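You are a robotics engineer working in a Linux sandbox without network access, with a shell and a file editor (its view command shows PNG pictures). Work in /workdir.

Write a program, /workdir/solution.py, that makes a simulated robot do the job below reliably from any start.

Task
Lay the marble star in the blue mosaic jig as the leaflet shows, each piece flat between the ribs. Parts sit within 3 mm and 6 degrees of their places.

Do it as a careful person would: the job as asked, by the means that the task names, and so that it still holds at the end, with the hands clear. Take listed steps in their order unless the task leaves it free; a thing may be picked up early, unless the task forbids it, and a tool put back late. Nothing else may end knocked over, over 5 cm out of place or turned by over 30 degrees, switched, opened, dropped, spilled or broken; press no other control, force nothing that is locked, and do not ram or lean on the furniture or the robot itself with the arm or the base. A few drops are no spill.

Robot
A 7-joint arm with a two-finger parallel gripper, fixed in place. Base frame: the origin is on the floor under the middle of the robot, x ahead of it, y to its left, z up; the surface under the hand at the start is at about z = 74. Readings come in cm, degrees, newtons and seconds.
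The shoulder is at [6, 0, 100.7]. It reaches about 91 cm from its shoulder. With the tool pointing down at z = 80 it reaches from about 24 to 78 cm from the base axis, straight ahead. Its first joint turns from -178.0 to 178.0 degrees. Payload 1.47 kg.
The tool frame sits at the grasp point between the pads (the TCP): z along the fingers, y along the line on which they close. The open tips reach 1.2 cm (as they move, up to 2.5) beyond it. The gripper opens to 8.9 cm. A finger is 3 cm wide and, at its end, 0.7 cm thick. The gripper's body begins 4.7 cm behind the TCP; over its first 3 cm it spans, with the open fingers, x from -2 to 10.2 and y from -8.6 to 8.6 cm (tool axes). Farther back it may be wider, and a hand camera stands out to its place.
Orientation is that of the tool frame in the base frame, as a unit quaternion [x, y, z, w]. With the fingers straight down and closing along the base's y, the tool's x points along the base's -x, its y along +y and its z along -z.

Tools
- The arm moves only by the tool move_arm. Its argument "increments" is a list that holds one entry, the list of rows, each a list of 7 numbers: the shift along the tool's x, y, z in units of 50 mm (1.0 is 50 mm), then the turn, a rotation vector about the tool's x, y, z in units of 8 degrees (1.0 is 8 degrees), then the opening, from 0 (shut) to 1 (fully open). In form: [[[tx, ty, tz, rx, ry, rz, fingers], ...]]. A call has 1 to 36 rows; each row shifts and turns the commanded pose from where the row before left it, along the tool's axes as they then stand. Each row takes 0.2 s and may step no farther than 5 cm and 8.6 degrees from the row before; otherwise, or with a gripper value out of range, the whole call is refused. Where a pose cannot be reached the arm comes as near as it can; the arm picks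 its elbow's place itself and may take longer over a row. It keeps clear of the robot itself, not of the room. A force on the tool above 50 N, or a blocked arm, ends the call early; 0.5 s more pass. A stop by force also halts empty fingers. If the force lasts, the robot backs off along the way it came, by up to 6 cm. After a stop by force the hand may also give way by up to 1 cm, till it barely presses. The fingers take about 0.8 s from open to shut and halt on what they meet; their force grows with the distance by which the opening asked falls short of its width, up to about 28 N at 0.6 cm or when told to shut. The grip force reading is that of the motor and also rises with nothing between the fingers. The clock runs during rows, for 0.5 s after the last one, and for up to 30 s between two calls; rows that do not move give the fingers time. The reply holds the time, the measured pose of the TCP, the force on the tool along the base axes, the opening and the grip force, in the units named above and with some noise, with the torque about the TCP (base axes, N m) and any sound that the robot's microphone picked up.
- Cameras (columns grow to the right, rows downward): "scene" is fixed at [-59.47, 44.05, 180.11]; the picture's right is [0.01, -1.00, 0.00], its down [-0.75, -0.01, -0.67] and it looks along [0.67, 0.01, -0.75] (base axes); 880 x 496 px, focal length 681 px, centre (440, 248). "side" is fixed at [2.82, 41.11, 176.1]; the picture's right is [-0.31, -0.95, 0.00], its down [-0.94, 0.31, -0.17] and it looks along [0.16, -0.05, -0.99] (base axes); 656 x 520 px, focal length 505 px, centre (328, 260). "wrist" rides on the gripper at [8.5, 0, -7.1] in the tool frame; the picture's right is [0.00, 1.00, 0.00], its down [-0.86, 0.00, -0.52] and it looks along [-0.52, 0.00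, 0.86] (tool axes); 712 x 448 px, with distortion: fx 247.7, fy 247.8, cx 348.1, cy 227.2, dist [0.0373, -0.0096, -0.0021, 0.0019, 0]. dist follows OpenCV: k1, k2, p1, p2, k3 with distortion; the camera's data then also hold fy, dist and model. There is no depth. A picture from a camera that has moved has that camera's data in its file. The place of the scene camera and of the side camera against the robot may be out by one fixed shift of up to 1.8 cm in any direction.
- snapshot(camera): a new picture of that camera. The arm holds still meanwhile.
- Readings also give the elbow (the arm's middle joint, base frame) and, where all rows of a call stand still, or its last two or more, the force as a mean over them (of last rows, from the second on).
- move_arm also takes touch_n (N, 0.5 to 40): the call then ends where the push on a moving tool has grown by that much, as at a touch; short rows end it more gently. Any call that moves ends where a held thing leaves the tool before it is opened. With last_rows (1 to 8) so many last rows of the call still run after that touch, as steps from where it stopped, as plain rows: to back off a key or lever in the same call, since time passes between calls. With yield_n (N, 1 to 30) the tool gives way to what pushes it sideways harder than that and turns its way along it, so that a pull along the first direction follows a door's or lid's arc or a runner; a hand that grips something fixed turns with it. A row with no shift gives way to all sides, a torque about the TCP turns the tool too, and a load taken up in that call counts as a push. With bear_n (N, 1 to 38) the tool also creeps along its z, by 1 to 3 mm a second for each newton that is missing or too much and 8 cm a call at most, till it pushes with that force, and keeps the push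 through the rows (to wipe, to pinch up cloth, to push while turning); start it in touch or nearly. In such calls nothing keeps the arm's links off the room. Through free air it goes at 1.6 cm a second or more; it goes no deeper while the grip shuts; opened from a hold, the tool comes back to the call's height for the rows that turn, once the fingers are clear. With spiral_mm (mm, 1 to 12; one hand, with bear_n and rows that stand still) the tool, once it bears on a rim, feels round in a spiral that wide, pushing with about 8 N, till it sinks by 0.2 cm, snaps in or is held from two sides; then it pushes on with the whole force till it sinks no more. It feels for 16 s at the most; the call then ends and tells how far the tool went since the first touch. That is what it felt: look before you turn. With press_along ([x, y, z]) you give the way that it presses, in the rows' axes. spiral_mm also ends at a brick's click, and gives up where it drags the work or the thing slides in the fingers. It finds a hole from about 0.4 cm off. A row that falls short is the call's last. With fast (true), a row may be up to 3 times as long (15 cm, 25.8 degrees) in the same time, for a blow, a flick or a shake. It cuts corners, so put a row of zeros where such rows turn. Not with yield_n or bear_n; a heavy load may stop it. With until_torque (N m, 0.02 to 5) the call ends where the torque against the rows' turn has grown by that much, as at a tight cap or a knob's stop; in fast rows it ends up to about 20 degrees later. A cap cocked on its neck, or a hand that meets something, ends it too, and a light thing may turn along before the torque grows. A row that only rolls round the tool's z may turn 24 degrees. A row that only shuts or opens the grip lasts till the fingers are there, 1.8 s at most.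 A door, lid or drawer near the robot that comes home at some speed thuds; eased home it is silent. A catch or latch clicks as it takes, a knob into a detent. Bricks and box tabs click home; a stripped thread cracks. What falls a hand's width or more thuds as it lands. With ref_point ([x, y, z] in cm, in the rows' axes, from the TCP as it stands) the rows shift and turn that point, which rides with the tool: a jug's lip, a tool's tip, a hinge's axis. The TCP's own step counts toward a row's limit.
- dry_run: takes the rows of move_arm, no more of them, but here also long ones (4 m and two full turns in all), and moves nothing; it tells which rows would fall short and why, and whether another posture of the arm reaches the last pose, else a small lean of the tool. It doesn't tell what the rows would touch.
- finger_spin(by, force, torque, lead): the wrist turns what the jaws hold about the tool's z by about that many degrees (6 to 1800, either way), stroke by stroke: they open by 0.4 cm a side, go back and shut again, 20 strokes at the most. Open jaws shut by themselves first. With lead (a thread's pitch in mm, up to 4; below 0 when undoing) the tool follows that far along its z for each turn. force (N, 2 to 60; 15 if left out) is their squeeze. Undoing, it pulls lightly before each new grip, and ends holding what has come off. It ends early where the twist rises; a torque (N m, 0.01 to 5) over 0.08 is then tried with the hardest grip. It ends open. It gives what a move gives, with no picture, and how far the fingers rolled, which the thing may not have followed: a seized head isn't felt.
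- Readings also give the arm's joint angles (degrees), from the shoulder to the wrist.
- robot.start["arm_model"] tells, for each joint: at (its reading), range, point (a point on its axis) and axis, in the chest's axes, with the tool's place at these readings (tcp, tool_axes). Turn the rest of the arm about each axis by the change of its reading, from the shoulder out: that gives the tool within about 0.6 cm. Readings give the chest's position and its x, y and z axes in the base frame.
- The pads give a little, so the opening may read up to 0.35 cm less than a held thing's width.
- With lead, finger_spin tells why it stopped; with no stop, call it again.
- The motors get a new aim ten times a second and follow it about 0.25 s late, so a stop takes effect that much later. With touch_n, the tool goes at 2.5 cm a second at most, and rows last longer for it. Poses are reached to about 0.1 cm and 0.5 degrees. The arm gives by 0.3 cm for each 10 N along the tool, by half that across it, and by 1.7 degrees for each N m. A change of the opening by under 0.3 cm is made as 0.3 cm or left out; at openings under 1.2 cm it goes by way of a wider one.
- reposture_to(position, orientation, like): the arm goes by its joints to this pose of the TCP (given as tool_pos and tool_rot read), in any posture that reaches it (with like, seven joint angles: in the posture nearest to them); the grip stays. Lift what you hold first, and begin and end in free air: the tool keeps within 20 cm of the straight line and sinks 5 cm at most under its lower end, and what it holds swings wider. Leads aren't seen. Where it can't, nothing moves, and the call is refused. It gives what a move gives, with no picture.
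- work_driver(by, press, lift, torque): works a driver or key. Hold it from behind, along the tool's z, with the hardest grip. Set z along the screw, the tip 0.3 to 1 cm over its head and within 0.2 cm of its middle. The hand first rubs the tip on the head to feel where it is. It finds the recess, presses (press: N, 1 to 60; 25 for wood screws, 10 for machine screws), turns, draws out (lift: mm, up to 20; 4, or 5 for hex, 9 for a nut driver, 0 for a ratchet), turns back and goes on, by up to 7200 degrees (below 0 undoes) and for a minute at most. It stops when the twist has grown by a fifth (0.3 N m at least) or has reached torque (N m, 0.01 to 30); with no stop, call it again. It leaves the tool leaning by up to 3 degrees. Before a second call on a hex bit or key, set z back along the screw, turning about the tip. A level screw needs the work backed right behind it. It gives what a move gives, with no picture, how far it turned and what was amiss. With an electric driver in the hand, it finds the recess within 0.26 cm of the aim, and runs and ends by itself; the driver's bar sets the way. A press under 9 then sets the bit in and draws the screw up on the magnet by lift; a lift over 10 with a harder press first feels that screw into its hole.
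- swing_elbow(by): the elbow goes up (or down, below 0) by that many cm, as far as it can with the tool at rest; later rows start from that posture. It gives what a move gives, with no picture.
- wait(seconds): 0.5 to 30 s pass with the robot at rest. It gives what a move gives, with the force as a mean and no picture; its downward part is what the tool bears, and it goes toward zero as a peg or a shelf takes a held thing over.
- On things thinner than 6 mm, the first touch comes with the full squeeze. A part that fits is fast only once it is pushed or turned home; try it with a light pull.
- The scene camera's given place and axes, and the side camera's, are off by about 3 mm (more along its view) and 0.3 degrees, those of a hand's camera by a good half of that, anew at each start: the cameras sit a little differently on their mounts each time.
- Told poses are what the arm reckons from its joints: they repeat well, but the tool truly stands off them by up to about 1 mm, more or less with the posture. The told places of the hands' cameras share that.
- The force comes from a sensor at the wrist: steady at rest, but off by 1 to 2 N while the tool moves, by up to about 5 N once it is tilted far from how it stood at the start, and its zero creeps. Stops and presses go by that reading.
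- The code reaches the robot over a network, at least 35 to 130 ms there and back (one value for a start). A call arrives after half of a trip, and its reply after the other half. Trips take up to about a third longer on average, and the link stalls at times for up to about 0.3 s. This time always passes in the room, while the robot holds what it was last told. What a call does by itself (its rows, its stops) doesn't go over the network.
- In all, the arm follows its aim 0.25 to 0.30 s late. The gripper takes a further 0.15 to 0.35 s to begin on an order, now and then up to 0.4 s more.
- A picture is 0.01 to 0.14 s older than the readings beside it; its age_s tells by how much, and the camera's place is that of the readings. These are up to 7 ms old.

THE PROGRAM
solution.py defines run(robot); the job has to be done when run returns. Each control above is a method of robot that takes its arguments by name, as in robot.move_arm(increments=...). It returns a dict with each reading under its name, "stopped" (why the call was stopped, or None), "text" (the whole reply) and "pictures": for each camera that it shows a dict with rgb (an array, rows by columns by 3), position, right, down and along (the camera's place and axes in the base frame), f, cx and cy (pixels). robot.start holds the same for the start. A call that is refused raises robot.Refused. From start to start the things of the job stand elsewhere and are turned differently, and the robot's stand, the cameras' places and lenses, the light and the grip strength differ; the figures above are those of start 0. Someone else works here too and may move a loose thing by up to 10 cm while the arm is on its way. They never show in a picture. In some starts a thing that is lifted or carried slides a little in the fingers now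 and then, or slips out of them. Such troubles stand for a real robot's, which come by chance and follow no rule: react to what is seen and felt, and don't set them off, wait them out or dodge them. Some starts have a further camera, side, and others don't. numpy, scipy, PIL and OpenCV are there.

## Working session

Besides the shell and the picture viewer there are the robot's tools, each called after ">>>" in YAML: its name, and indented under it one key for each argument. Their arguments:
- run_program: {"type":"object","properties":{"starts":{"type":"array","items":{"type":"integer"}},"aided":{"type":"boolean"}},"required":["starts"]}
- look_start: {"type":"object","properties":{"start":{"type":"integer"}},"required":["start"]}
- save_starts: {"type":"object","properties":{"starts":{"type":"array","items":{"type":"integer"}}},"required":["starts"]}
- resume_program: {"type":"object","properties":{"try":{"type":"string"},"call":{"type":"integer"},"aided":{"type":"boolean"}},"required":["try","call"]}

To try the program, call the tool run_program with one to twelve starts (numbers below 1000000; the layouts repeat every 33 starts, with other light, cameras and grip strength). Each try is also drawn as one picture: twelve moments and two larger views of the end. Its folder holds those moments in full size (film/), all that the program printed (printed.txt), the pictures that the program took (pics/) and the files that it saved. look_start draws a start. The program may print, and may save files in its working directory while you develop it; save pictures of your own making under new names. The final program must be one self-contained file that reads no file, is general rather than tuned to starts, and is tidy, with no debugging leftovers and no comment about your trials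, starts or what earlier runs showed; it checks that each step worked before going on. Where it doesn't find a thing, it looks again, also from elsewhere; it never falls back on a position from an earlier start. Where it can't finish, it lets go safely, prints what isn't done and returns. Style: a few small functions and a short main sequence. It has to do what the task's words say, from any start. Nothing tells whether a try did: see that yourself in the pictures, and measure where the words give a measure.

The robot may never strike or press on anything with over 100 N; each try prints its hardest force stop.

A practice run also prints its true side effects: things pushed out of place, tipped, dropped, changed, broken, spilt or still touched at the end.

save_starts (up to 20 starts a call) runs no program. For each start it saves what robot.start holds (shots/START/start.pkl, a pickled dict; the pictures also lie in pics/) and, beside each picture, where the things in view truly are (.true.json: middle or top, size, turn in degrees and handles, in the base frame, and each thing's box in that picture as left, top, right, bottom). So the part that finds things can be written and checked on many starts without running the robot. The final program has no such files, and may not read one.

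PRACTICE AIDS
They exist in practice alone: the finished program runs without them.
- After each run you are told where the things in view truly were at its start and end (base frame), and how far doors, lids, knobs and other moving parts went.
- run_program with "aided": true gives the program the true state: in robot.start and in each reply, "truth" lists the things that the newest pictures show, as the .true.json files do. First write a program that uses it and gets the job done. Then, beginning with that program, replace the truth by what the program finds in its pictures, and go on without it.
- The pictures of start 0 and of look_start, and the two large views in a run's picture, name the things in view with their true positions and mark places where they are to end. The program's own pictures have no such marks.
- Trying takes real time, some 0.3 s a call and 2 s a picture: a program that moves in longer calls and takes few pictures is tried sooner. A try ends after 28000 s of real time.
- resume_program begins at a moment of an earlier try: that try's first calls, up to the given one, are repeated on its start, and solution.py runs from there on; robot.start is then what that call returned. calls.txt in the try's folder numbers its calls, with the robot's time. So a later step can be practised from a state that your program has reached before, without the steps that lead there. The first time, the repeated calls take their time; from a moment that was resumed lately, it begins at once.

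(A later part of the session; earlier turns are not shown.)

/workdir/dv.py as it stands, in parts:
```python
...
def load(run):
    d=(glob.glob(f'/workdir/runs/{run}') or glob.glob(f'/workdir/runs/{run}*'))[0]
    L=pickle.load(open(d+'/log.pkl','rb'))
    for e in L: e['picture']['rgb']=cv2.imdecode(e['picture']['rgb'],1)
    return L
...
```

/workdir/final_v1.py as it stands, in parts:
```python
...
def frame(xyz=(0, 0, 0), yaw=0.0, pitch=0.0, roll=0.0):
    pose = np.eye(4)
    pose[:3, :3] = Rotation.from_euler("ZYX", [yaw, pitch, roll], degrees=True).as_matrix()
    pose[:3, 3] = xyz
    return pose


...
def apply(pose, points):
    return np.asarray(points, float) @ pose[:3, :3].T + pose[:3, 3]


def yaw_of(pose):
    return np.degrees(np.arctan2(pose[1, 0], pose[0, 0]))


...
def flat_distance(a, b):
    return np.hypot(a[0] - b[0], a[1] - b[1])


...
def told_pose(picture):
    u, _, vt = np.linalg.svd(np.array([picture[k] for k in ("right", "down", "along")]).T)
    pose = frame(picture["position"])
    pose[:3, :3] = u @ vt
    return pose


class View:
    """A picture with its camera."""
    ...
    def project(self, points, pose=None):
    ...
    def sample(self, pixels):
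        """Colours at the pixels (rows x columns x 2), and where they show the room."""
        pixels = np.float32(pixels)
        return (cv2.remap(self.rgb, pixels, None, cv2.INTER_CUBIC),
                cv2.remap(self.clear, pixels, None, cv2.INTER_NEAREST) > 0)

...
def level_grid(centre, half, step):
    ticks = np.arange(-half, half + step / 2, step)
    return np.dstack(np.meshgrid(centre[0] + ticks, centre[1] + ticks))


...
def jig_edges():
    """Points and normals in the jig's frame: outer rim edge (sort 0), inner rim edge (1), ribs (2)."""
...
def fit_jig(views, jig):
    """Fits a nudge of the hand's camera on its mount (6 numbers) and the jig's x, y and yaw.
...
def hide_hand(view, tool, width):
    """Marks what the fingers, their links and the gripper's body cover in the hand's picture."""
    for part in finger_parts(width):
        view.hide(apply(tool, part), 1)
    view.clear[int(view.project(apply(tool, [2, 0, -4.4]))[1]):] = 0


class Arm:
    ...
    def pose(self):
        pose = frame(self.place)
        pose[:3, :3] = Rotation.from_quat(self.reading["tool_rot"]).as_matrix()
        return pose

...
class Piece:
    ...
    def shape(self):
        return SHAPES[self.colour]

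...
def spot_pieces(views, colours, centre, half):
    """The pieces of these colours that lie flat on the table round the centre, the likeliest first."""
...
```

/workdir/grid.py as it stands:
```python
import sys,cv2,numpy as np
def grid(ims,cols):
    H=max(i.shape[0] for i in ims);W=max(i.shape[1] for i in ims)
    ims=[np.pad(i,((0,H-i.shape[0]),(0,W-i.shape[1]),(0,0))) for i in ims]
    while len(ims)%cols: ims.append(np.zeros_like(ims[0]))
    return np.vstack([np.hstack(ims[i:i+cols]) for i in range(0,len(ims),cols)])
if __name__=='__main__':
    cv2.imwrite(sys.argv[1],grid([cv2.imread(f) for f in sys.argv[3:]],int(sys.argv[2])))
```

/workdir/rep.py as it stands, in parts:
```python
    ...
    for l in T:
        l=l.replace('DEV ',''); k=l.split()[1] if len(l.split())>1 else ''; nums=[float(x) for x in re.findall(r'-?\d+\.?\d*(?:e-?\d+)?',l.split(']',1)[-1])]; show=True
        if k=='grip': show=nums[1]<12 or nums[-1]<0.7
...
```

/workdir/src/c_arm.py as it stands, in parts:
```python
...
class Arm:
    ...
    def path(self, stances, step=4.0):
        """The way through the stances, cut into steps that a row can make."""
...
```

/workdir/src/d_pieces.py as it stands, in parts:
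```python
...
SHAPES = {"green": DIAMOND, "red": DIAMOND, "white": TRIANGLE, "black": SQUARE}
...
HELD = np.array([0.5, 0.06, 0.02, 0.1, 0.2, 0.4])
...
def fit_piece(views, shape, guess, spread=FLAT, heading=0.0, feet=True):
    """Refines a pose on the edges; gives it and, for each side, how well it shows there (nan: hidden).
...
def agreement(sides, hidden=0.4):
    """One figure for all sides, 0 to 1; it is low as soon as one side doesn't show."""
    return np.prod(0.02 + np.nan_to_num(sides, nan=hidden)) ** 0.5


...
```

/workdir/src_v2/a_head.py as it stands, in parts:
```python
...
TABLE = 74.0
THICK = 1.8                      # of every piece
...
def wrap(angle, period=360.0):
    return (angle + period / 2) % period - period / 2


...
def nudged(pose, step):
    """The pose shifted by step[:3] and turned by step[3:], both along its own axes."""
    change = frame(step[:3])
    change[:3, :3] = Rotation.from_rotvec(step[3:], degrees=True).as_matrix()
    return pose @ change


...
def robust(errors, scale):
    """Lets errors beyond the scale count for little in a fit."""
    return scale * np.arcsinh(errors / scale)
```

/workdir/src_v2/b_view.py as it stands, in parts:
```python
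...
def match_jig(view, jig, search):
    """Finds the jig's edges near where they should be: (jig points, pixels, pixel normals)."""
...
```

View /workdir/v/b.png

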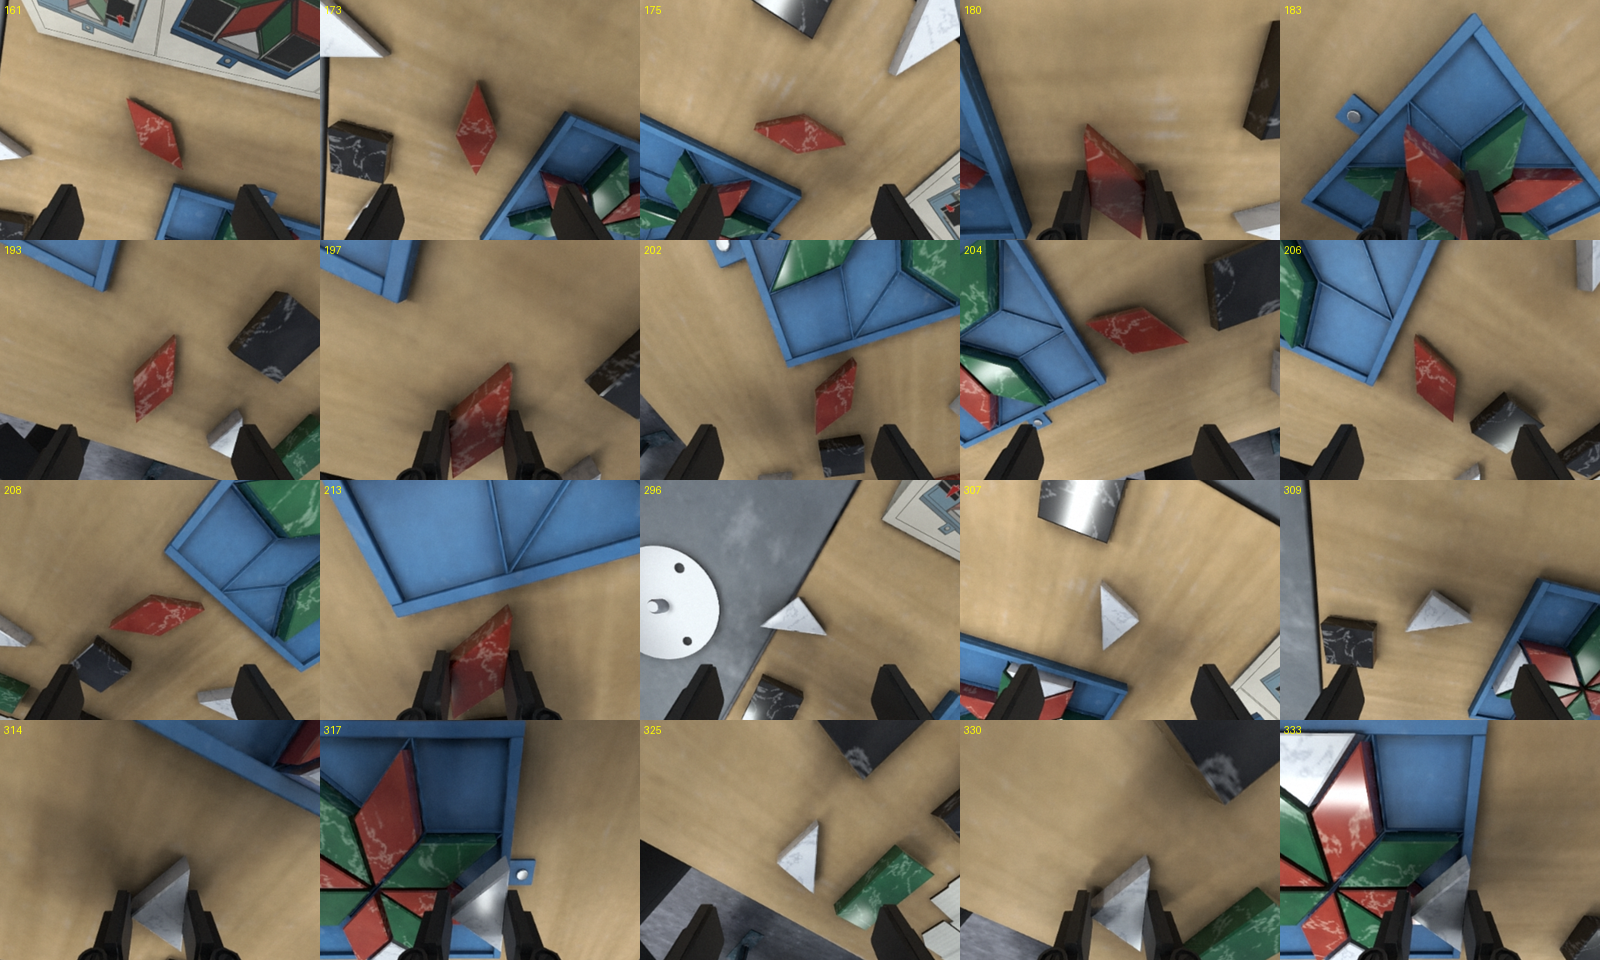

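```bash
cd /workdir && cat > rect.py <<'EOF'
import json,sys,numpy as np,cv2
from PIL import Image
from final_v1 import *
def view(run,k):
    p=json.load(open(f'runs/{run}/pics/{k:03d}_wrist.json')); p['rgb']=np.array(Image.open(f'runs/{run}/pics/{k:03d}_wrist.png').convert('RGB'))
    return View(p,told_pose(p))
def face(v,colour):
    c=v.pose[:3,3]+v.pose[:3,2]*(v.pose[2,3]-75.8)/-v.pose[2,2]
    p=min([q for q in spot_pieces([v],[colour],c,7) if q.score>.5],key=lambda q:flat_distance(q.place,c))
    g=level_grid((0,0),4.8,0.03)[::-1]; pts=apply(p.pose,np.dstack([g,np.zeros(g.shape[:2])]))
    return v.sample(v.project(pts))[0].clip(0,255).astype(np.uint8)
if __name__=='__main__':
    ims=[face(view('025_start1012',k),'red')[80:-80] for k in (193,202,204,206)]
    r=[np.hstack(ims),np.hstack([i[::-1,::-1] for i in ims])]
    Image.fromarray(np.vstack(r)).save('v/a.png')
EOF
python rect.py
```

```text
(no output)
```

View /workdir/v/a.png

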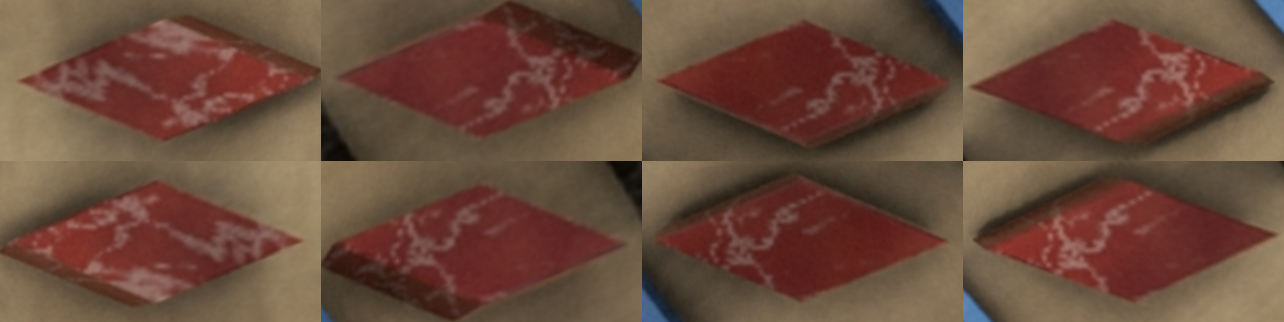

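>>> run_program:
  starts: [1012,1015]
  aided: true

```text
start 1012: the program ran to its end; ended at 697 s after 370 calls; force stops 0; side effects: none; picture: runs/026_start1012/film.png
truly, at the start (base frame, cm): green marble diamond middle [16.9, 44.8, 74.9], turned 37.0 degrees; red marble diamond middle [30.6, 57.8, 74.9], turned 59.0 degrees; green marble diamond middle [48.0, 34.1, 74.9], turned 43.0 degrees; red marble diamond middle [40.3, 65.5, 74.9], turned -80.0 degrees; green marble diamond middle [61.3, 46.2, 74.9], turned -33.0 degrees; red marble diamond middle [40.2, 24.0, 74.9], turned 47.0 degrees; green marble diamond middle [32.1, 26.7, 74.9], turned -126.0 degrees; red marble diamond middle [24.0, 38.7, 74.9], turned -82.0 degrees; white marble triangle middle [16.0, 55.6, 74.9], turned 116.0 degrees; white marble triangle middle [44.8, 14.8, 74.9], turned -8.0 degrees; white marble triangle middle [25.3, 72.5, 74.9], turned -113.0 degrees; white marble triangle middle [57.6, 38.6, 74.9], turned -38.0 degrees; black marble square middle [8.4, 48.3, 74.9], turned -45.0 degrees; black marble square middle [50.6, 24.1, 74.9], turned -52.0 degrees; black marble square middle [20.3, 63.3, 74.9], turned 139.0 degrees; black marble square middle [72.4, 49.5, 74.9], turned 22.0 degrees
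truly, at the end (base frame, cm): green marble diamond middle [37.7, 41.2, 75.7], turned 67.0 degrees; red marble diamond middle [44.1, 47.8, 75.7], turned 23.0 degrees; green marble diamond middle [44.2, 44.0, 75.7], turned -23.0 degrees; red marble diamond middle [34.9, 44.0, 75.7], turned -157.0 degrees; green marble diamond middle [34.9, 47.8, 75.7], turned -22.0 degrees; red marble diamond middle [41.4, 41.2, 75.7], turned 113.0 degrees; green marble diamond middle [41.4, 50.5, 75.7], turned -112.0 degrees; red marble diamond middle [37.7, 50.5, 75.7], turned -68.0 degrees; white marble triangle middle [34.4, 51.1, 75.7], turned 135.0 degrees; white marble triangle middle [44.7, 51.1, 75.7], turned 46.0 degrees; white marble triangle middle [34.2, 40.8, 75.7], turned -135.0 degrees; white marble triangle middle [44.7, 40.7, 75.7], turned -44.0 degrees; black marble square middle [39.6, 55.2, 75.7], turned -45.0 degrees; black marble square middle [48.8, 45.9, 75.7], turned -45.0 degrees; black marble square middle [30.2, 45.9, 75.7], turned 135.0 degrees; black marble square middle [39.5, 36.6, 75.7], turned 45.0 degrees

start 1015: the program ran to its end; ended at 989 s after 521 calls; force stops 0; side effects: none; picture: runs/026_start1015/film.png
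truly, at the start (base frame, cm): green marble diamond middle [33.9, 14.5, 74.9], turned -6.0 degrees; red marble diamond middle [44.7, 14.2, 74.9], turned -1.0 degrees; green marble diamond middle [49.8, -14.4, 74.9], turned -2.0 degrees; red marble diamond middle [55.9, 13.9, 74.9], turned 0.0 degrees; green marble diamond middle [61.5, -16.2, 74.9], turned -88.0 degrees; red marble diamond middle [31.7, -15.8, 74.9], turned -5.0 degrees; green marble diamond middle [32.4, -4.3, 74.9], turned 59.0 degrees; red marble diamond middle [33.1, 6.9, 74.9], turned 157.0 degrees; white marble triangle middle [41.0, 23.2, 74.9], turned -88.0 degrees; white marble triangle middle [30.9, -25.4, 74.9], turned 155.0 degrees; white marble triangle middle [60.9, 25.2, 74.9], turned 179.0 degrees; white marble triangle middle [50.9, -24.0, 74.9], turned 5.0 degrees; black marble square middle [31.7, 21.6, 74.9], turned -106.0 degrees; black marble square middle [41.0, -23.7, 74.9], turned 125.0 degrees; black marble square middle [50.0, 21.3, 74.9], turned 15.0 degrees; black marble square middle [66.4, -26.1, 74.9], turned -113.0 degrees
truly, at the end (base frame, cm): green marble diamond middle [52.2, -5.0, 75.7], turned -68.0 degrees; red marble diamond middle [45.7, 1.5, 75.7], turned -22.0 degrees; green marble diamond middle [54.9, 1.3, 75.7], turned 23.0 degrees; red marble diamond middle [54.9, -2.4, 75.7], turned -22.0 degrees; green marble diamond middle [45.7, -2.4, 75.7], turned -157.0 degrees; red marble diamond middle [52.3, 4.1, 75.7], turned 67.0 degrees; green marble diamond middle [48.5, 4.0, 75.7], turned 113.0 degrees; red marble diamond middle [48.5, -5.1, 75.7], turned 67.0 degrees; white marble triangle middle [50.4, -7.9, 75.7], turned -90.0 degrees; white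 marble triangle middle [50.3, 6.9, 75.7], turned 90.0 degrees; white marble triangle middle [43.1, -0.5, 75.7], turned 180.0 degrees; white marble triangle middle [57.8, -0.6, 75.7], turned 1.0 degrees; black marble square middle [43.9, -7.0, 75.7], turned -180.0 degrees; black marble square middle [43.9, 5.9, 75.7], turned -180.0 degrees; black marble square middle [56.9, -7.0, 75.7], turned -90.0 degrees; black marble square middle [56.9, 6.1, 75.7], turned -180.0 degrees
```

```bash
cd /workdir && cp final_v1.py solution.py; grep -E "jig|grip|check|sight|sag" runs/026_start1015/out.txt | sed 's/DEV //' | awk 'NR<=5 || NR>40' | cut -c1-130 | head -60
```

```text
[12] jig [50.35 -0.66] -0.54 [ 0.13 -0.3   0.03 -0.19 -0.38  0.39] 0.43
[25] sag -0.127
[30] grip 3.39 24.7 [0.0, -0.3, -0.2] depth 1.1
[31] check [0.   0.08 1.36] -0.05 [0.96 0.94  nan 0.66]
[34] sight [-0.04 -0.    0.02] tilt 0.1 [0.93 0.97  nan 0.78]
[220] check [0.   0.07 1.57] -0.1 [0.92  nan 0.9 ]
[223] sight [ 0.   -0.03 -0.01] tilt 0.3 [1.    nan 0.92]
[248] grip 3.33 22.4 [0.6, -0.4, -0.6] depth 0.74
[249] check [ 0.11 -0.01  1.72] -0.04 [0.47  nan 0.98]
[252] sight [0.01 0.04 0.01] tilt 0.3 [0.86  nan 0.99]
[277] grip 3.36 18.9 [0.2, -0.2, 0.5] depth 1.04
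[278] check [0.08 0.01 1.65] 0.05 [0.62  nan 0.98]
[281] sight [0.02 0.05 0.02] tilt 0.2 [0.87  nan 0.99]
[298] grip 5.01 24.1 [-0.1, -0.6, -0.5] depth 0.89
[299] check [0.09 0.   1.4 ] 0.01 [0.97  nan 0.08  nan]
[299] The grip on a black square failed; looking again.
[307] grip 5.01 24.2 [0.3, -0.3, -0.5] depth 0.81
[308] check [-0.09  0.    1.47] -0.0 [ nan 0.24  nan 0.96]
[311] sight [-0.   -0.    0.09] tilt 0.4 [ nan 0.97  nan 0.5 ]
[322] grip 5.01 24.8 [0.1, -1.4, 2.6] depth 0.8
[323] check [0.03 0.   1.49] 0.02 [0.77  nan 0.41  nan]
[326] sight [-0.02  0.    0.09] tilt 0.8 [0.7   nan 0.94  nan]
[339] grip 5.01 24.4 [0.3, -0.6, -0.8] depth 0.92
[340] check [ 0.12 -0.    1.36] 0.01 [0.81  nan 0.05  nan]
[340] The grip on a black square failed; looking again.
[349] grip 5.01 24.1 [0.3, -0.5, -0.7] depth 0.86
[350] check [0.12 0.   1.43] -0.04 [0.07  nan 0.85  nan]
[350] The grip on a black square failed; looking again.
[359] grip 5.01 24.8 [0.0, -0.3, -0.1] depth 0.84
[360] check [ 0.13 -0.    1.46] 0.03 [ nan 0.09  nan 0.84]
[360] The grip on a black square failed; looking again.
[369] grip 5.01 24.4 [-0.8, -1.3, 4.1] depth 0.82
[370] check [ 0.11 -0.    1.47] -0.02 [ nan 0.86  nan 0.13]
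[370] The grip on a black square failed; looking again.
[377] grip 7.08 25.1 [0.0, -0.4, -0.2] depth 1.13
[385] grip 7.08 25.2 [-0.8, -0.9, 2.2] depth 1.07
[397] grip 5.01 24.2 [0.4, -0.6, -0.4] depth 0.93
[398] check [ 0.14 -0.    1.36] -0.01 [0.07  nan 0.96  nan]
[398] The grip on a black square failed; looking again.
[405] grip 5.01 19.9 [0.8, -0.3, -0.6] depth 0.82
[406] check [ 0.04 -0.    1.48] 0.02 [0.81  nan 0.23  nan]
[409] sight [-0.06 -0.    0.21] tilt 0.2 [0.75  nan 0.86  nan]
[426] grip 5.01 24.2 [0.0, -0.3, 1.5] depth 0.78
[427] check [ 0.27 -0.    1.54] 0.02 [ nan 0.12  nan 0.85]
[427] The grip on a black square failed; looking again.
[437] grip 5.01 24.4 [-0.8, -0.4, 1.7] depth 0.8
[438] check [-0.05 -0.    1.57] -0.09 [0.06  nan 0.89  nan]
[438] The grip on a black square failed; looking again.
[445] grip 5.01 23.4 [0.4, -0.7, -0.6] depth 0.78
[446] check [-0.1  -0.    1.51] 0.01 [0.06  nan 0.96  nan]
[446] The grip on a black square failed; looking again.
[453] grip 5.01 24.2 [0.2, -0.1, 1.5] depth 0.79
[454] check [-0.13  0.    1.5 ] -0.03 [ nan 0.02  nan 0.98]
[454] The grip on a black square failed; looking again.
[463] grip 7.08 25.3 [0.3, -1.0, 0.0] depth 1.14
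[475] grip 5.01 24.5 [0.6, -1.0, -0.6] depth 0.89
[476] check [ 0.06 -0.    1.38] -0.01 [ nan 0.97  nan 0.  ]
[476] The grip on a black square failed; looking again.
[485] grip 5.01 24.5 [0.0, -0.4, -0.2] depth 0.84
[486] check [0.25 0.   1.46] 0.02 [0.1   nan 0.91  nan]
```

```bash
cd /workdir && cat dv.py; grep -h "DEV jig" runs/0{1[4-9],2[0-6]}_*/out.txt | awk '{print $NF}' | sort -n | tr '\n' ' '; echo; for f in runs/0{1[4-9],2[0-6]}_*/out.txt; do l=$(grep -h "DEV jig" $f | head -1); v=$(echo $l | awk '{print $NF}'); python -c "import sys; sys.exit(0 if float('${v:-1}')<0.62 else 1)" && echo $f $l; done; grep -c "failed" runs/0{1[4-9],2[0-6]}_*/out.txt | awk -F: '$2>2'
```

```text
import pickle,cv2,numpy as np,glob,importlib,sys,os
from grid import grid
np.set_printoptions(precision=2,suppress=True,linewidth=200)
def load(run):
    d=(glob.glob(f'/workdir/runs/{run}') or glob.glob(f'/workdir/runs/{run}*'))[0]
    L=pickle.load(open(d+'/log.pkl','rb'))
    for e in L: e['picture']['rgb']=cv2.imdecode(e['picture']['rgb'],1)
    return L
def img(e,box=None,S=1):
    im=e['picture']['rgb'][:,:,::-1]
    if box: im=im[box[1]:box[3],box[0]:box[2]]
    im=cv2.resize(im,None,fx=S,fy=S,interpolation=cv2.INTER_CUBIC) if S!=1 else im.copy()
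    cv2.putText(im,f"{e['n']} {e['tag'] or ''}",(3,14),0,0.45,(0,255,255),1)
    return im
def show(run,ns,cols=3,box=None,S=1,out='v/a.png'):
    L={e['n']:e for e in load(run)}
    cv2.imwrite(out,grid([img(L[n],box,S) for n in ns],cols))
0.43 0.57 0.59 0.6 0.61 0.61 0.62 0.63 0.63 0.64 0.64 0.65 0.66 0.68 0.68 0.68 0.69 0.69 0.7 0.7 0.7 0.71 0.71 0.72 0.72 0.72 0.72 0.73 0.73 0.73 0.73 0.73 0.74 0.74 0.74 0.75 0.75 0.75 0.76 0.76 0.76 0.76 0.77 0.77 0.77 0.78 0.79 0.79 
runs/014_start24/out.txt [12] DEV jig [50.55 4.37] -0.34 [-0.06 -0.22 0.43 0.12 -0.17 0.22] 0.59
runs/014_start25/out.txt [12] DEV jig [50.43 -0.61] -0.04 [ 0.06 -0.05 -0.01 -0.35 0.4 -0.34] 0.6
runs/022_start103/out.txt [12] DEV jig [32.46 45.91] -44.97 [ 0.03 0.08 -0.16 -0.13 -0.09 -0.15] 0.57
runs/022_start123/out.txt [12] DEV jig [50.39 4.54] 0.05 [ 0.13 -0.15 -0.23 -0.13 0. -0.04] 0.61
runs/022_start66/out.txt [12] DEV jig [32.47 45.92] -45.05 [-0.01 -0.04 0.27 0.02 0.01 -0.13] 0.61
runs/026_start1015/out.txt [12] DEV jig [50.35 -0.66] -0.54 [ 0.13 -0.3 0.03 -0.19 -0.38 0.39] 0.43
runs/014_start20/out.txt:5
runs/014_start21/out.txt:4
runs/014_start25/out.txt:9
runs/026_start1015/out.txt:14
```

```bash
cd /workdir && cat > jf.py <<'EOF'
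from dv import *
import final_v1 as S
from final_v1 import *
def tool(r):
    p=frame(r['tool_pos']); p[:3,:3]=Rotation.from_quat(r['tool_rot']).as_matrix(); return p
def views_of(run,S=S):
    L=[e for e in load(run) if 'measure_jig' in e['tag']][:5]
    vs=[]
    for e in L:
        t=tool(e['reading']); v=S.View(e['picture'],t@e['job']['camera']); S.hide_hand(v,t,e['reading']['gripper_width']); vs.append(v)
    return vs,L[1]['job']['jig']
if __name__=='__main__':
    vs,jig=views_of('026_start1015'); vs=vs[1:]
    print('start',jig[:2,3],yaw_of(jig))
    for k in range(4):
        jig,m,f=fit_jig(vs,jig); print(jig[:2,3],round(yaw_of(jig),2),m,round(f,2))
        if k==0:
            ims=[]
            for v in vs:
                im=cv2.resize(v.rgb.astype(np.uint8)[:,:,::-1],None,fx=2,fy=2,interpolation=cv2.INTER_CUBIC)
                P,N,sort=jig_edges()
                for p in v.project(apply(jig,P)): cv2.circle(im,tuple(np.int32(p*2+.5+.5)),1,(0,0,255),-1)
                ims.append(im[60:700,312:1112])
            cv2.imwrite('v/a.png',grid(ims,2))
EOF
python jf.py
```

```text
start [50.4 -0.7] 0.0
[50.35 -0.66] -0.54 [ 0.13 -0.3   0.03 -0.19 -0.38  0.39] 0.43
[50.35 -0.66] -0.57 [-0.   -0.01  0.   -0.01  0.01  0.05] 0.43
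[50.35 -0.66] -0.57 [ 0. -0. -0. -0. -0. -0.] 0.43
[50.35 -0.66] -0.57 [-0. -0. -0. -0. -0.  0.] 0.43
```

View /workdir/v/a.png

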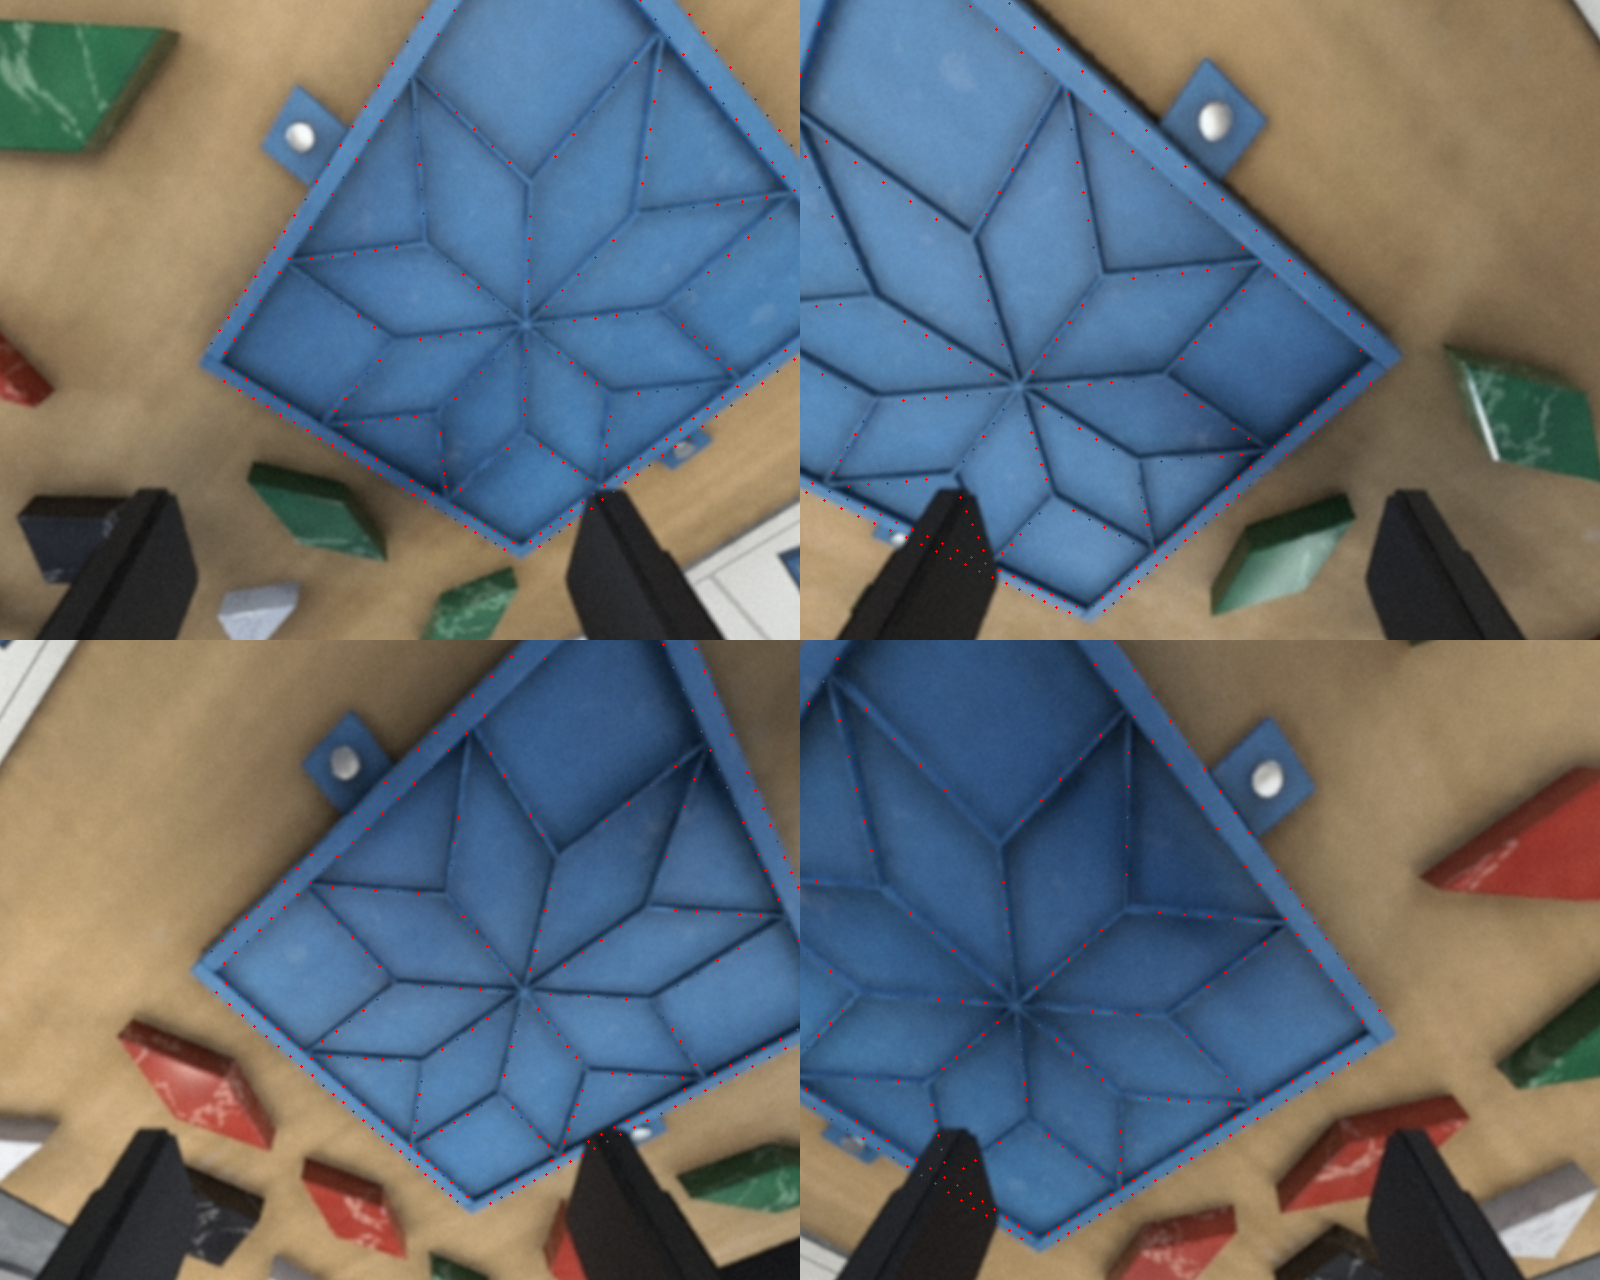

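```bash
cd /workdir && cat > jf2.py <<'EOF'
from jf import *
run='026_start1015'
L=[e for e in load(run) if 'measure_jig' in e['tag']][:5]
for e in L:
    t=tool(e['reading']); off=np.linalg.inv(t@e['job']['camera'])@told_pose(e['picture'])
    print(e['n'],off[:3,3],Rotation.from_matrix(off[:3,:3]).as_rotvec(degrees=True),e['picture'].get('age_s'),np.round(e['reading']['joint angles']))
true=frame([50.4,-0.5,74],0)
vs,jig=views_of(run); 
j,m,f=fit_jig(vs[1:],true); print('from true',j[:2,3],round(yaw_of(j),2),m,round(f,2))
for idx in ([1],[2],[3],[4],[1,3],[2,4],[1,2,3],[1,2,4],[1,3,4],[2,3,4]):
    vs,jig=views_of(run); j,m,f=fit_jig([vs[i] for i in idx],true); print(idx,j[:2,3],round(yaw_of(j),2),m,round(f,2))
EOF
python jf2.py; head -12 runs/026_start1015/moves.txt | cut -c1-200
```

```text
4 [-0.05 -0.08 -0.03] [-0.   -0.13 -0.19] 0.125 [  85.  -24.  -79.  124.  -26.   63. -115.]
6 [-0.03 -0.01 -0.04] [ 0.06 -0.09 -0.15] 0.105 [  75.  -25.  -80.  138.  -32.   52. -111.]
8 [-0.16  0.04  0.  ] [-0.18 -0.22 -0.15] 0.111 [ 123.  -22. -126.  122.  -25.   48.  -28.]
10 [-0.11  0.14  0.06] [-0.23 -0.07 -0.11] 0.11 [ 140.  -15. -134.  121.  -14.   50.   55.]
12 [-0.02  0.08  0.01] [-0.07  0.02 -0.08] 0.129 [ 136.    1. -130.  141.    1.   40.  134.]
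from true [50.35 -0.66] -0.54 [ 0.13 -0.3   0.03 -0.18 -0.38  0.39] 0.43
[1] [50.48 -0.79] -0.03 [ 0.   -0.03  0.05 -0.11  0.09  0.05] 0.68
[2] [50.19 -0.65] -0.01 [-0.   -0.09  0.13  0.04 -0.42 -0.25] 0.72
[3] [50.17 -0.46] 0.0 [-0.   -0.14  0.23 -0.43 -0.06 -0.04] 0.65
[4] [50.52 -0.44] 0.01 [ 0.   -0.08  0.13 -0.03  0.09  0.06] 0.58
[1, 3] [50.32 -0.68] -0.06 [-0.04 -0.2   0.05 -0.03  0.13  0.04] 0.53
[2, 4] [50.43 -0.64] -0.01 [ 0.06 -0.23  0.03  0.09 -0.2  -0.13] 0.53
[1, 2, 3] [50.33 -0.7 ] 0.07 [ 0.01 -0.12  0.02  0.08 -0.03 -0.18] 0.54
[1, 2, 4] [50.41 -0.65] -0.59 [ 0.02 -0.07 -0.02  0.31 -0.04  0.64] 0.48
[1, 3, 4] [50.33 -0.68] -0.79 [ 0.08 -0.29  0.02 -0.09 -0.27  0.7 ] 0.53
[2, 3, 4] [50.42 -0.65] -0.12 [ 0.07 -0.3   0.05 -0.15 -0.3  -0.08] 0.54
3 find_jig/measure_jig/travel 3.4 [50.31, -0.88, 94.01] w8.88 g0.1 F[0.0, -0.2, 0.1] [  85  -24  -79  124  -26   63 -115]  
5 find_jig/measure_jig/travel 5.3 [46.07, -4.81, 86.96] w8.88 g0.1 F[0.0, 0.1, -0.1] [  75  -25  -80  138  -32   52 -111]  
7 find_jig/measure_jig/travel 9.1 [54.63, -4.97, 84.01] w8.88 g0.1 F[0.0, -0.2, 0.0] [ 123  -22 -126  122  -25   48  -28]  
9 find_jig/measure_jig/travel 13.1 [54.71, 3.49, 87.0] w8.88 g0.2 F[-0.1, -0.1, -0.1] [ 140  -15 -134  121  -14   50   55]  
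11 find_jig/measure_jig/travel 16.9 [46.18, 3.59, 83.93] w8.88 g0.1 F[0.1, -0.1, 0.1] [ 136    1 -130  141    1   40  134]  
13 survey/straighten 18.8 [46.2, 3.58, 83.94] w8.88 g0.0 F[0.2, -0.1, 0.1] [ 136    1 -130  141    1   40  134]  
14 survey/straighten 20.4 [49.86, 3.89, 95.02] w8.88 g0.0 F[-0.1, -0.1, -0.1] [ 134    7 -130  125    6   60  130]  
15 survey/straighten 21.4 [49.84, 3.89, 95.02] w8.88 g0.1 F[-0.1, -0.1, -0.2] [ 134    7 -131  125    6   60  130]  
16 survey/straighten 24.8 [49.81, 3.87, 95.01] w8.88 g0.1 F[0.0, -0.1, -0.1] [  2  -4   3 125   0  60 135]  
17 survey/travel 30.5 [38.34, -4.46, 101.96] w8.88 g0.0 F[0.3, -0.3, -0.3] [ 14 -50 -18 152 -19  57  16]  
19 survey/travel 33.0 [53.63, 15.33, 101.97] w8.88 g0.1 F[0.1, -0.2, 0.1] [ 35 -10 -16 126  -4  44   3]  
21 survey/travel 36.2 [52.98, -24.71, 102.03] w8.88 g0.0 F[0.2, 0.0, -0.1] [ 13  -5 -40 119  -4  45   3]  
```

```bash
cd /workdir && cat > jf3.py <<'EOF'
from jf import *
for run in ['026_start1015','026_start1012','022_start103','022_start94']:
    L=[e for e in load(run) if e['camera']=='wrist']
    T=[tool(e['reading']) for e in L]; P=[told_pose(e['picture']) for e in L]
    D=np.array([(np.linalg.inv(t)@p)[:3,3] for t,p in zip(T,P)])
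    # position = tool*(a) + b(base)
    A=np.vstack([np.c_[t[:3,:3],np.eye(3)] for t in T]); y=np.concatenate([p[:3,3]-t[:3,3] for t,p in zip(T,P)])
    x=np.linalg.lstsq(A,y,rcond=1e-2)[0]
    print(run,'tool-frame mean',D.mean(0),'sd',D.std(0),'| tool+base fit',x,'res sd',(A@x-y).std().round(3))
    if run=='026_start1015':
        for e,d in list(zip(L,D))[:12]: print('  ',e['n'],e['tag'][:20],d,e['picture']['position'],e['picture']['right'])
EOF
python jf3.py
```

```text
026_start1015 tool-frame mean [ 8.51 -0.04 -7.15] sd [0.07 0.06 0.02] | tool+base fit [ 8.51  0.   -7.01 -0.05  0.08  0.13] res sd 0.019
   2 find_jig [ 8.55  0.06 -7.13] [ 38.5    8.88 114.72] [-0.  1. -0.]
   4 find_jig/measure_jig [ 8.64  0.02 -7.11] [ 44.38   5.36 101.16] [ 0.72  0.69 -0.  ]
   6 find_jig/measure_jig [ 8.59  0.04 -7.16] [40.83  1.96 94.15] [0.79 0.62 0.  ]
   8 find_jig/measure_jig [ 8.52 -0.08 -7.15] [61.15  0.53 91.15] [ 0.64 -0.77  0.  ]
   10 find_jig/measure_jig [ 8.4  -0.04 -7.15] [61.09 -1.98 94.15] [-0.65 -0.76  0.  ]
   12 find_jig/measure_jig [ 8.48  0.05 -7.16] [40.66 -2.84 91.1 ] [-0.76  0.64  0.  ]
   18 survey [ 8.53 -0.09 -7.15] [ 43.87  -5.17 111.59] [-0.14 -0.99 -0.  ]
   20 survey [ 8.52 -0.13 -7.19] [ 58.86  17.15 111.64] [ 0.31 -0.95 -0.  ]
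   22 survey [ 8.46 -0.04 -7.17] [ 57.87 -27.23 111.66] [-0.46 -0.89 -0.  ]
   27 examine [ 8.44 -0.05 -7.12] [ 57.38 -17.95  90.63] [-0.42 -0.91  0.  ]
   31 take/check_grip [ 8.41 -0.07 -7.14] [ 57.54 -18.14  84.14] [-0.42 -0.91 -0.  ]
   34 bring/lower/sight [ 8.47 -0.08 -7.14] [63.49  1.24 87.65] [-0.01 -1.   -0.  ]
026_start1012 tool-frame mean [ 8.5   0.04 -7.15] sd [0.07 0.06 0.02] | tool+base fit [ 8.5   0.   -7.06  0.08 -0.06  0.09] res sd 0.018
022_start103 tool-frame mean [ 8.51 -0.04 -7.16] sd [0.08 0.06 0.02] | tool+base fit [ 8.5   0.   -7.1  -0.1   0.02  0.06] res sd 0.018
022_start94 tool-frame mean [ 8.53  0.04 -7.15] sd [0.07 0.05 0.02] | tool+base fit [ 8.51  0.   -7.14  0.1   0.01  0.01] res sd 0.016
```

```bash
cd /workdir && cat > jf4.py <<'EOF'
from jf import *
from multiprocessing import Pool
import glob,os
def fit2(views,jig,wob):
    n=len(views)
    def moved(x): return nudged(jig,[x[6],x[7],0,0,0,x[8]])
    def cams(x): return [frame(s)@nudged(t,x[:6]) for t,s in zip(poses,x[9:].reshape(-1,3))]
    def errors(x):
        return np.concatenate([np.sum((v.project(apply(moved(x),P),c)-px)*ac,1) for v,c,(P,px,ac) in zip(views,cams(x),matches)])
    spread=np.r_[[0.3]*6,2,2,5,[wob]*(3*n)]; x=np.zeros(len(spread)); poses=[v.pose for v in views]
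    for search in (7,5,3,2,1.5):
        matches=[match_jig(v,moved(x),search) for v in views]
        x=least_squares(lambda x:np.r_[robust(errors(x),0.3),0.4*x/spread],x,x_scale=spread).x
        for v,c in zip(views,cams(x)): v.pose=c
    return moved(x),x[:6],np.sum(np.abs(errors(x))<0.5)/(n*len(jig_edges()[0])),x[9:].reshape(-1,3)
def one(run):
    out=[]
    try:
        for wob in (1e-4,0.01,0.03):
            vs,jig=views_of(run); j,m,f,w=fit2(vs[1:],jig,wob); out.append(np.r_[j[:2,3],wrap(yaw_of(j),45),m,f,np.abs(w).max()])
    except Exception as e: return None
    return run,np.array(out)
if __name__=='__main__':
    runs=[os.path.basename(os.path.dirname(f)) for f in sorted(glob.glob('runs/0[12]*/log.pkl')) if f[5:8]>='014']
    R=[r for r in Pool(os.cpu_count()).map(one,runs) if r]; pickle.dump(R,open('jf4.pkl','wb'))
    A=np.array([r[1] for r in R]); print(len(R))
    for k in range(3): print('yaw rms %.3f max %.2f'%(np.sqrt((A[:,k,2]**2).mean()),abs(A[:,k,2]).max()),'found min %.2f mean %.2f'%(A[:,k,9].min(),A[:,k,9].mean()),'mount sd',A[:,k,3:9].std(0),'mean',A[:,k,3:9].mean(0),'wobble %.2f'%A[:,k,10].mean())
    for r,a in R:
        if abs(a[0,2])>.2 or np.abs(a[0,:6]-a[2,:6])[[0,1,3,4,5]].max()>.1: print(r); print(a[[0,2]])
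EOF
OMP_NUM_THREADS=1 OPENBLAS_NUM_THREADS=1 python jf4.py
```

```text
48
yaw rms 0.145 max 0.54 found min 0.43 mean 0.70 mount sd [0.11 0.11 0.18 0.15 0.13 0.15] mean [ 0.07 -0.01  0.1   0.   -0.    0.02] wobble 0.00
yaw rms 0.141 max 0.49 found min 0.42 mean 0.73 mount sd [0.11 0.11 0.18 0.12 0.12 0.14] mean [ 0.05 -0.01  0.1   0.02  0.01  0.04] wobble 0.02
yaw rms 0.138 max 0.39 found min 0.39 mean 0.73 mount sd [0.11 0.11 0.19 0.12 0.12 0.13] mean [ 0.05 -0.    0.09  0.02  0.03  0.03] wobble 0.04
014_start22
[[39.51 45.93 -0.11  0.29  0.11  0.12  0.01 -0.05  0.16  0.68  0.  ]
 [39.47 45.56  0.21 -0.04  0.14 -0.08 -0.02 -0.09 -0.21  0.39  0.33]]
014_start24
[[50.55  4.37 -0.34 -0.06 -0.22  0.43  0.12 -0.17  0.22  0.59  0.  ]
 [50.57  4.38 -0.39 -0.07 -0.31  0.47 -0.01 -0.14  0.33  0.72  0.1 ]]
015_start26
[[55.38  9.52 -0.2   0.06 -0.02 -0.31 -0.05 -0.3   0.08  0.78  0.  ]
 [55.38  9.52 -0.17  0.05  0.   -0.32 -0.   -0.26  0.08  0.81  0.02]]
016_start53
[[36.03 49.43 -0.2   0.15  0.06  0.23  0.13  0.09  0.13  0.72  0.  ]
 [36.03 49.43 -0.18  0.15  0.06  0.22  0.14  0.11  0.12  0.73  0.02]]
016_start55
[[39.57 45.82 -0.26  0.23  0.26  0.13  0.2  -0.03  0.14  0.7   0.  ]
 [39.57 45.82 -0.21  0.23  0.25  0.12  0.18 -0.02  0.1   0.79  0.03]]
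020_start94
[[32.43 45.87 -0.28  0.13  0.09  0.07  0.08 -0.16  0.2   0.71  0.  ]
 [32.43 45.87 -0.26  0.11  0.07  0.08  0.05 -0.1   0.2   0.76  0.04]]
023_start126
[[50.46 19.62  0.1   0.3  -0.12 -0.11  0.17  0.07 -0.13  0.74  0.  ]
 [50.43 19.59  0.31  0.27 -0.04 -0.21  0.13  0.15 -0.33  0.7   0.39]]
026_start1015
[[50.35 -0.66 -0.54  0.13 -0.3   0.03 -0.18 -0.38  0.39  0.43  0.  ]
 [50.38 -0.66 -0.26  0.06 -0.25  0.01 -0.11 -0.2   0.16  0.61  0.1 ]]
```

```bash
cd /workdir && cat > jf5.py <<'EOF'
from jf import *
R=pickle.load(open('jf4.pkl','rb'))
rows=[]
for r,a in R:
    M=open(f'runs/{r}/moves.txt').read().splitlines()[:5]
    import re
    J=np.array([[int(v) for v in re.findall(r'\[ *(-?\d+(?: +-?\d+){6})\]',l)[0].split()] for l in M])
    rows.append((a[2,10],r,J[1:,2],J[1:,1],a[0,9],a[2,9],a[0,2]))
for w,r,j3,j2,f0,f2,y in sorted(rows,key=lambda r:-r[0])[:14]+sorted(rows,key=lambda r:-r[0])[-6:]: print('%.2f'%w,r,j3,j2,'%.2f %.2f yaw %.2f'%(f0,f2,y))
EOF
python jf5.py
```

```text
0.39 023_start126 [-13 -20 -32 -44] [ 2 21 20  8] 0.74 0.70 yaw 0.10
0.33 014_start22 [-16 -28 -43 -64] [17 38 40 38] 0.68 0.39 yaw -0.11
0.10 026_start1015 [ -80 -126 -134 -130] [-25 -22 -15   1] 0.43 0.61 yaw -0.54
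0.10 014_start24 [ -82 -126 -134 -134] [-26 -24 -16   0] 0.59 0.72 yaw -0.34
0.05 016_start61 [-17 -27 -42 -64] [12 31 33 29] 0.68 0.77 yaw -0.11
0.05 022_start102 [ -80 -124 -132 -132] [-28 -23 -15   1] 0.64 0.71 yaw 0.10
0.04 016_start54 [-18 -29 -44 -60] [14 34 36 30] 0.71 0.79 yaw -0.07
0.04 014_start20 [-13 -26 -41 -61] [19 39 42 39] 0.74 0.79 yaw 0.11
0.04 022_start101 [ -1 -14 -30 -50] [17 35 36 29] 0.70 0.78 yaw 0.08
0.04 022_start128 [-18 -30 -45 -69] [ 8 28 29 28] 0.68 0.75 yaw 0.03
0.04 015_start29 [  9  -2 -12 -26] [ 8 25 23 12] 0.65 0.72 yaw -0.06
0.04 022_start66 [ -6 -19 -32 -52] [10 29 28 21] 0.61 0.66 yaw -0.05
0.04 020_start88 [ 11  -4 -19 -36] [17 35 34 24] 0.67 0.72 yaw 0.03
0.04 020_start94 [ -1 -12 -25 -44] [10 28 27 18] 0.71 0.76 yaw -0.28
0.02 014_start21 [-13 -23 -38 -59] [13 32 34 29] 0.76 0.79 yaw -0.14
0.02 016_start52 [10 13 16 22] [11  0 -4 15] 0.73 0.77 yaw -0.00
0.02 022_start104 [ -3 -16 -28 -48] [11 29 29 21] 0.73 0.74 yaw -0.14
0.01 016_start62 [-43 -50 -66 -74] [10 35 42 33] 0.72 0.72 yaw -0.12
0.01 016_start57 [-11 -13 -18 -21] [-4 14 11  0] 0.79 0.79 yaw 0.00
0.01 020_start97 [ -8 -20 -35 -56] [21 41 43 37] 0.77 0.78 yaw -0.09
```

```bash
cd /workdir && cat > ck.py <<'EOF'
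from jf import *
from multiprocessing import Pool
import glob,os,re
ZS=(0.02,0.04,0.07,0.12)
def one(run):
    L={e['n']:e for e in load(run)}; out=[]
    for l in open(f'runs/{run}/out.txt'):
        m=re.match(r'\[(\d+)\] DEV (\w+) (.*)',l)
        if not m: continue
        n,k,rest=int(m[1]),m[2],m[3]
        nums=[float(x) for x in re.findall(r'-?\d+\.?\d*(?:e-?\d+)?',rest.replace('float64',''))]
        if k=='examine': colour=rest.split()[0]
        if k=='plan' and nums: heading=nums[0]
        if k=='check' and n in L:
            e=L[n]; t=tool(e['reading']); v=View(e['picture'],t@e['job']['camera']); hide_hand(v,t,e['reading']['gripper_width'])
            t=frame([0,0,-e['job']['sag']])@t
            guess=t@frame([nums[3],0,t[2,3]-TABLE-THICK],roll=180)@frame(yaw=-heading)
            if abs(t[2,3]-TABLE-THICK-nums[2])>.1: continue
            row=[]
            for z in ZS:
                p,s=fit_piece([v],SHAPES[colour],guess,np.r_[HELD[:2],z,HELD[3:]],heading)
                row.append([agreement(s,.9),(np.linalg.inv(t)@p)[0,3]-nums[3],p[2,3]-guess[2,3]])
            out.append((run,n,colour,np.array(row)))
    return out
if __name__=='__main__':
    runs=[os.path.basename(os.path.dirname(f)) for f in sorted(glob.glob('runs/0[12]*/log.pkl')) if f[5:8]>='016']
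    R=sum(Pool(os.cpu_count()).map(one,runs),[]); pickle.dump(R,open('ck.pkl','wb'))
    for c in SHAPES:
      for bad in (0,1):
        A=np.array([r[3] for r in R if r[2]==c and ('1015' in r[0])==bad])
        print(c,'1015' if bad else 'rest',len(A),'fails',(A[:,:,0]<.4).sum(0),'p5',np.percentile(A[:,:,0],5,axis=0),'x sd',A[:,:,1].std(0),'z mean',A[:,:,2].mean(0),'z sd',A[:,:,2].std(0))
EOF
OMP_NUM_THREADS=1 OPENBLAS_NUM_THREADS=1 python ck.py
```

```text
green rest 166 fails [0 0 0 0] p5 [0.79 0.79 0.79 0.78] x sd [0.06 0.07 0.07 0.07] z mean [-0.   -0.01 -0.02 -0.03] z sd [0.   0.01 0.03 0.04]
green 1015 5 fails [1 1 0 0] p5 [0.4  0.43 0.5  0.75] x sd [0.05 0.05 0.05 0.06] z mean [-0.01 -0.03 -0.09 -0.18] z sd [0.   0.01 0.01 0.04]
red rest 166 fails [0 0 0 0] p5 [0.76 0.76 0.76 0.76] x sd [0.07 0.07 0.07 0.08] z mean [-0.   -0.01 -0.02 -0.03] z sd [0.   0.01 0.02 0.04]
red 1015 6 fails [1 1 1 0] p5 [0.22 0.29 0.36 0.5 ] x sd [0.06 0.05 0.04 0.05] z mean [-0.01 -0.03 -0.09 -0.17] z sd [0.   0.01 0.03 0.03]
white rest 169 fails [0 0 0 0] p5 [0.8 0.8 0.8 0.8] x sd [0.05 0.05 0.05 0.05] z mean [0.   0.   0.   0.01] z sd [0.   0.   0.01 0.02]
white 1015 4 fails [0 0 0 0] p5 [0.69 0.69 0.69 0.69] x sd [0.04 0.04 0.04 0.05] z mean [-0.   -0.   -0.   -0.01] z sd [0.   0.   0.01 0.03]
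black rest 194 fails [0 0 0 0] p5 [0.78 0.82 0.84 0.85] x sd [0.03 0.03 0.04 0.04] z mean [-0.01 -0.03 -0.05 -0.06] z sd [0.   0.01 0.02 0.03]
black 1015 16 fails [12 11  3  0] p5 [0.17 0.21 0.33 0.79] x sd [0.11 0.1  0.1  0.11] z mean [-0.01 -0.02 -0.09 -0.28] z sd [0.   0.01 0.02 0.04]
```

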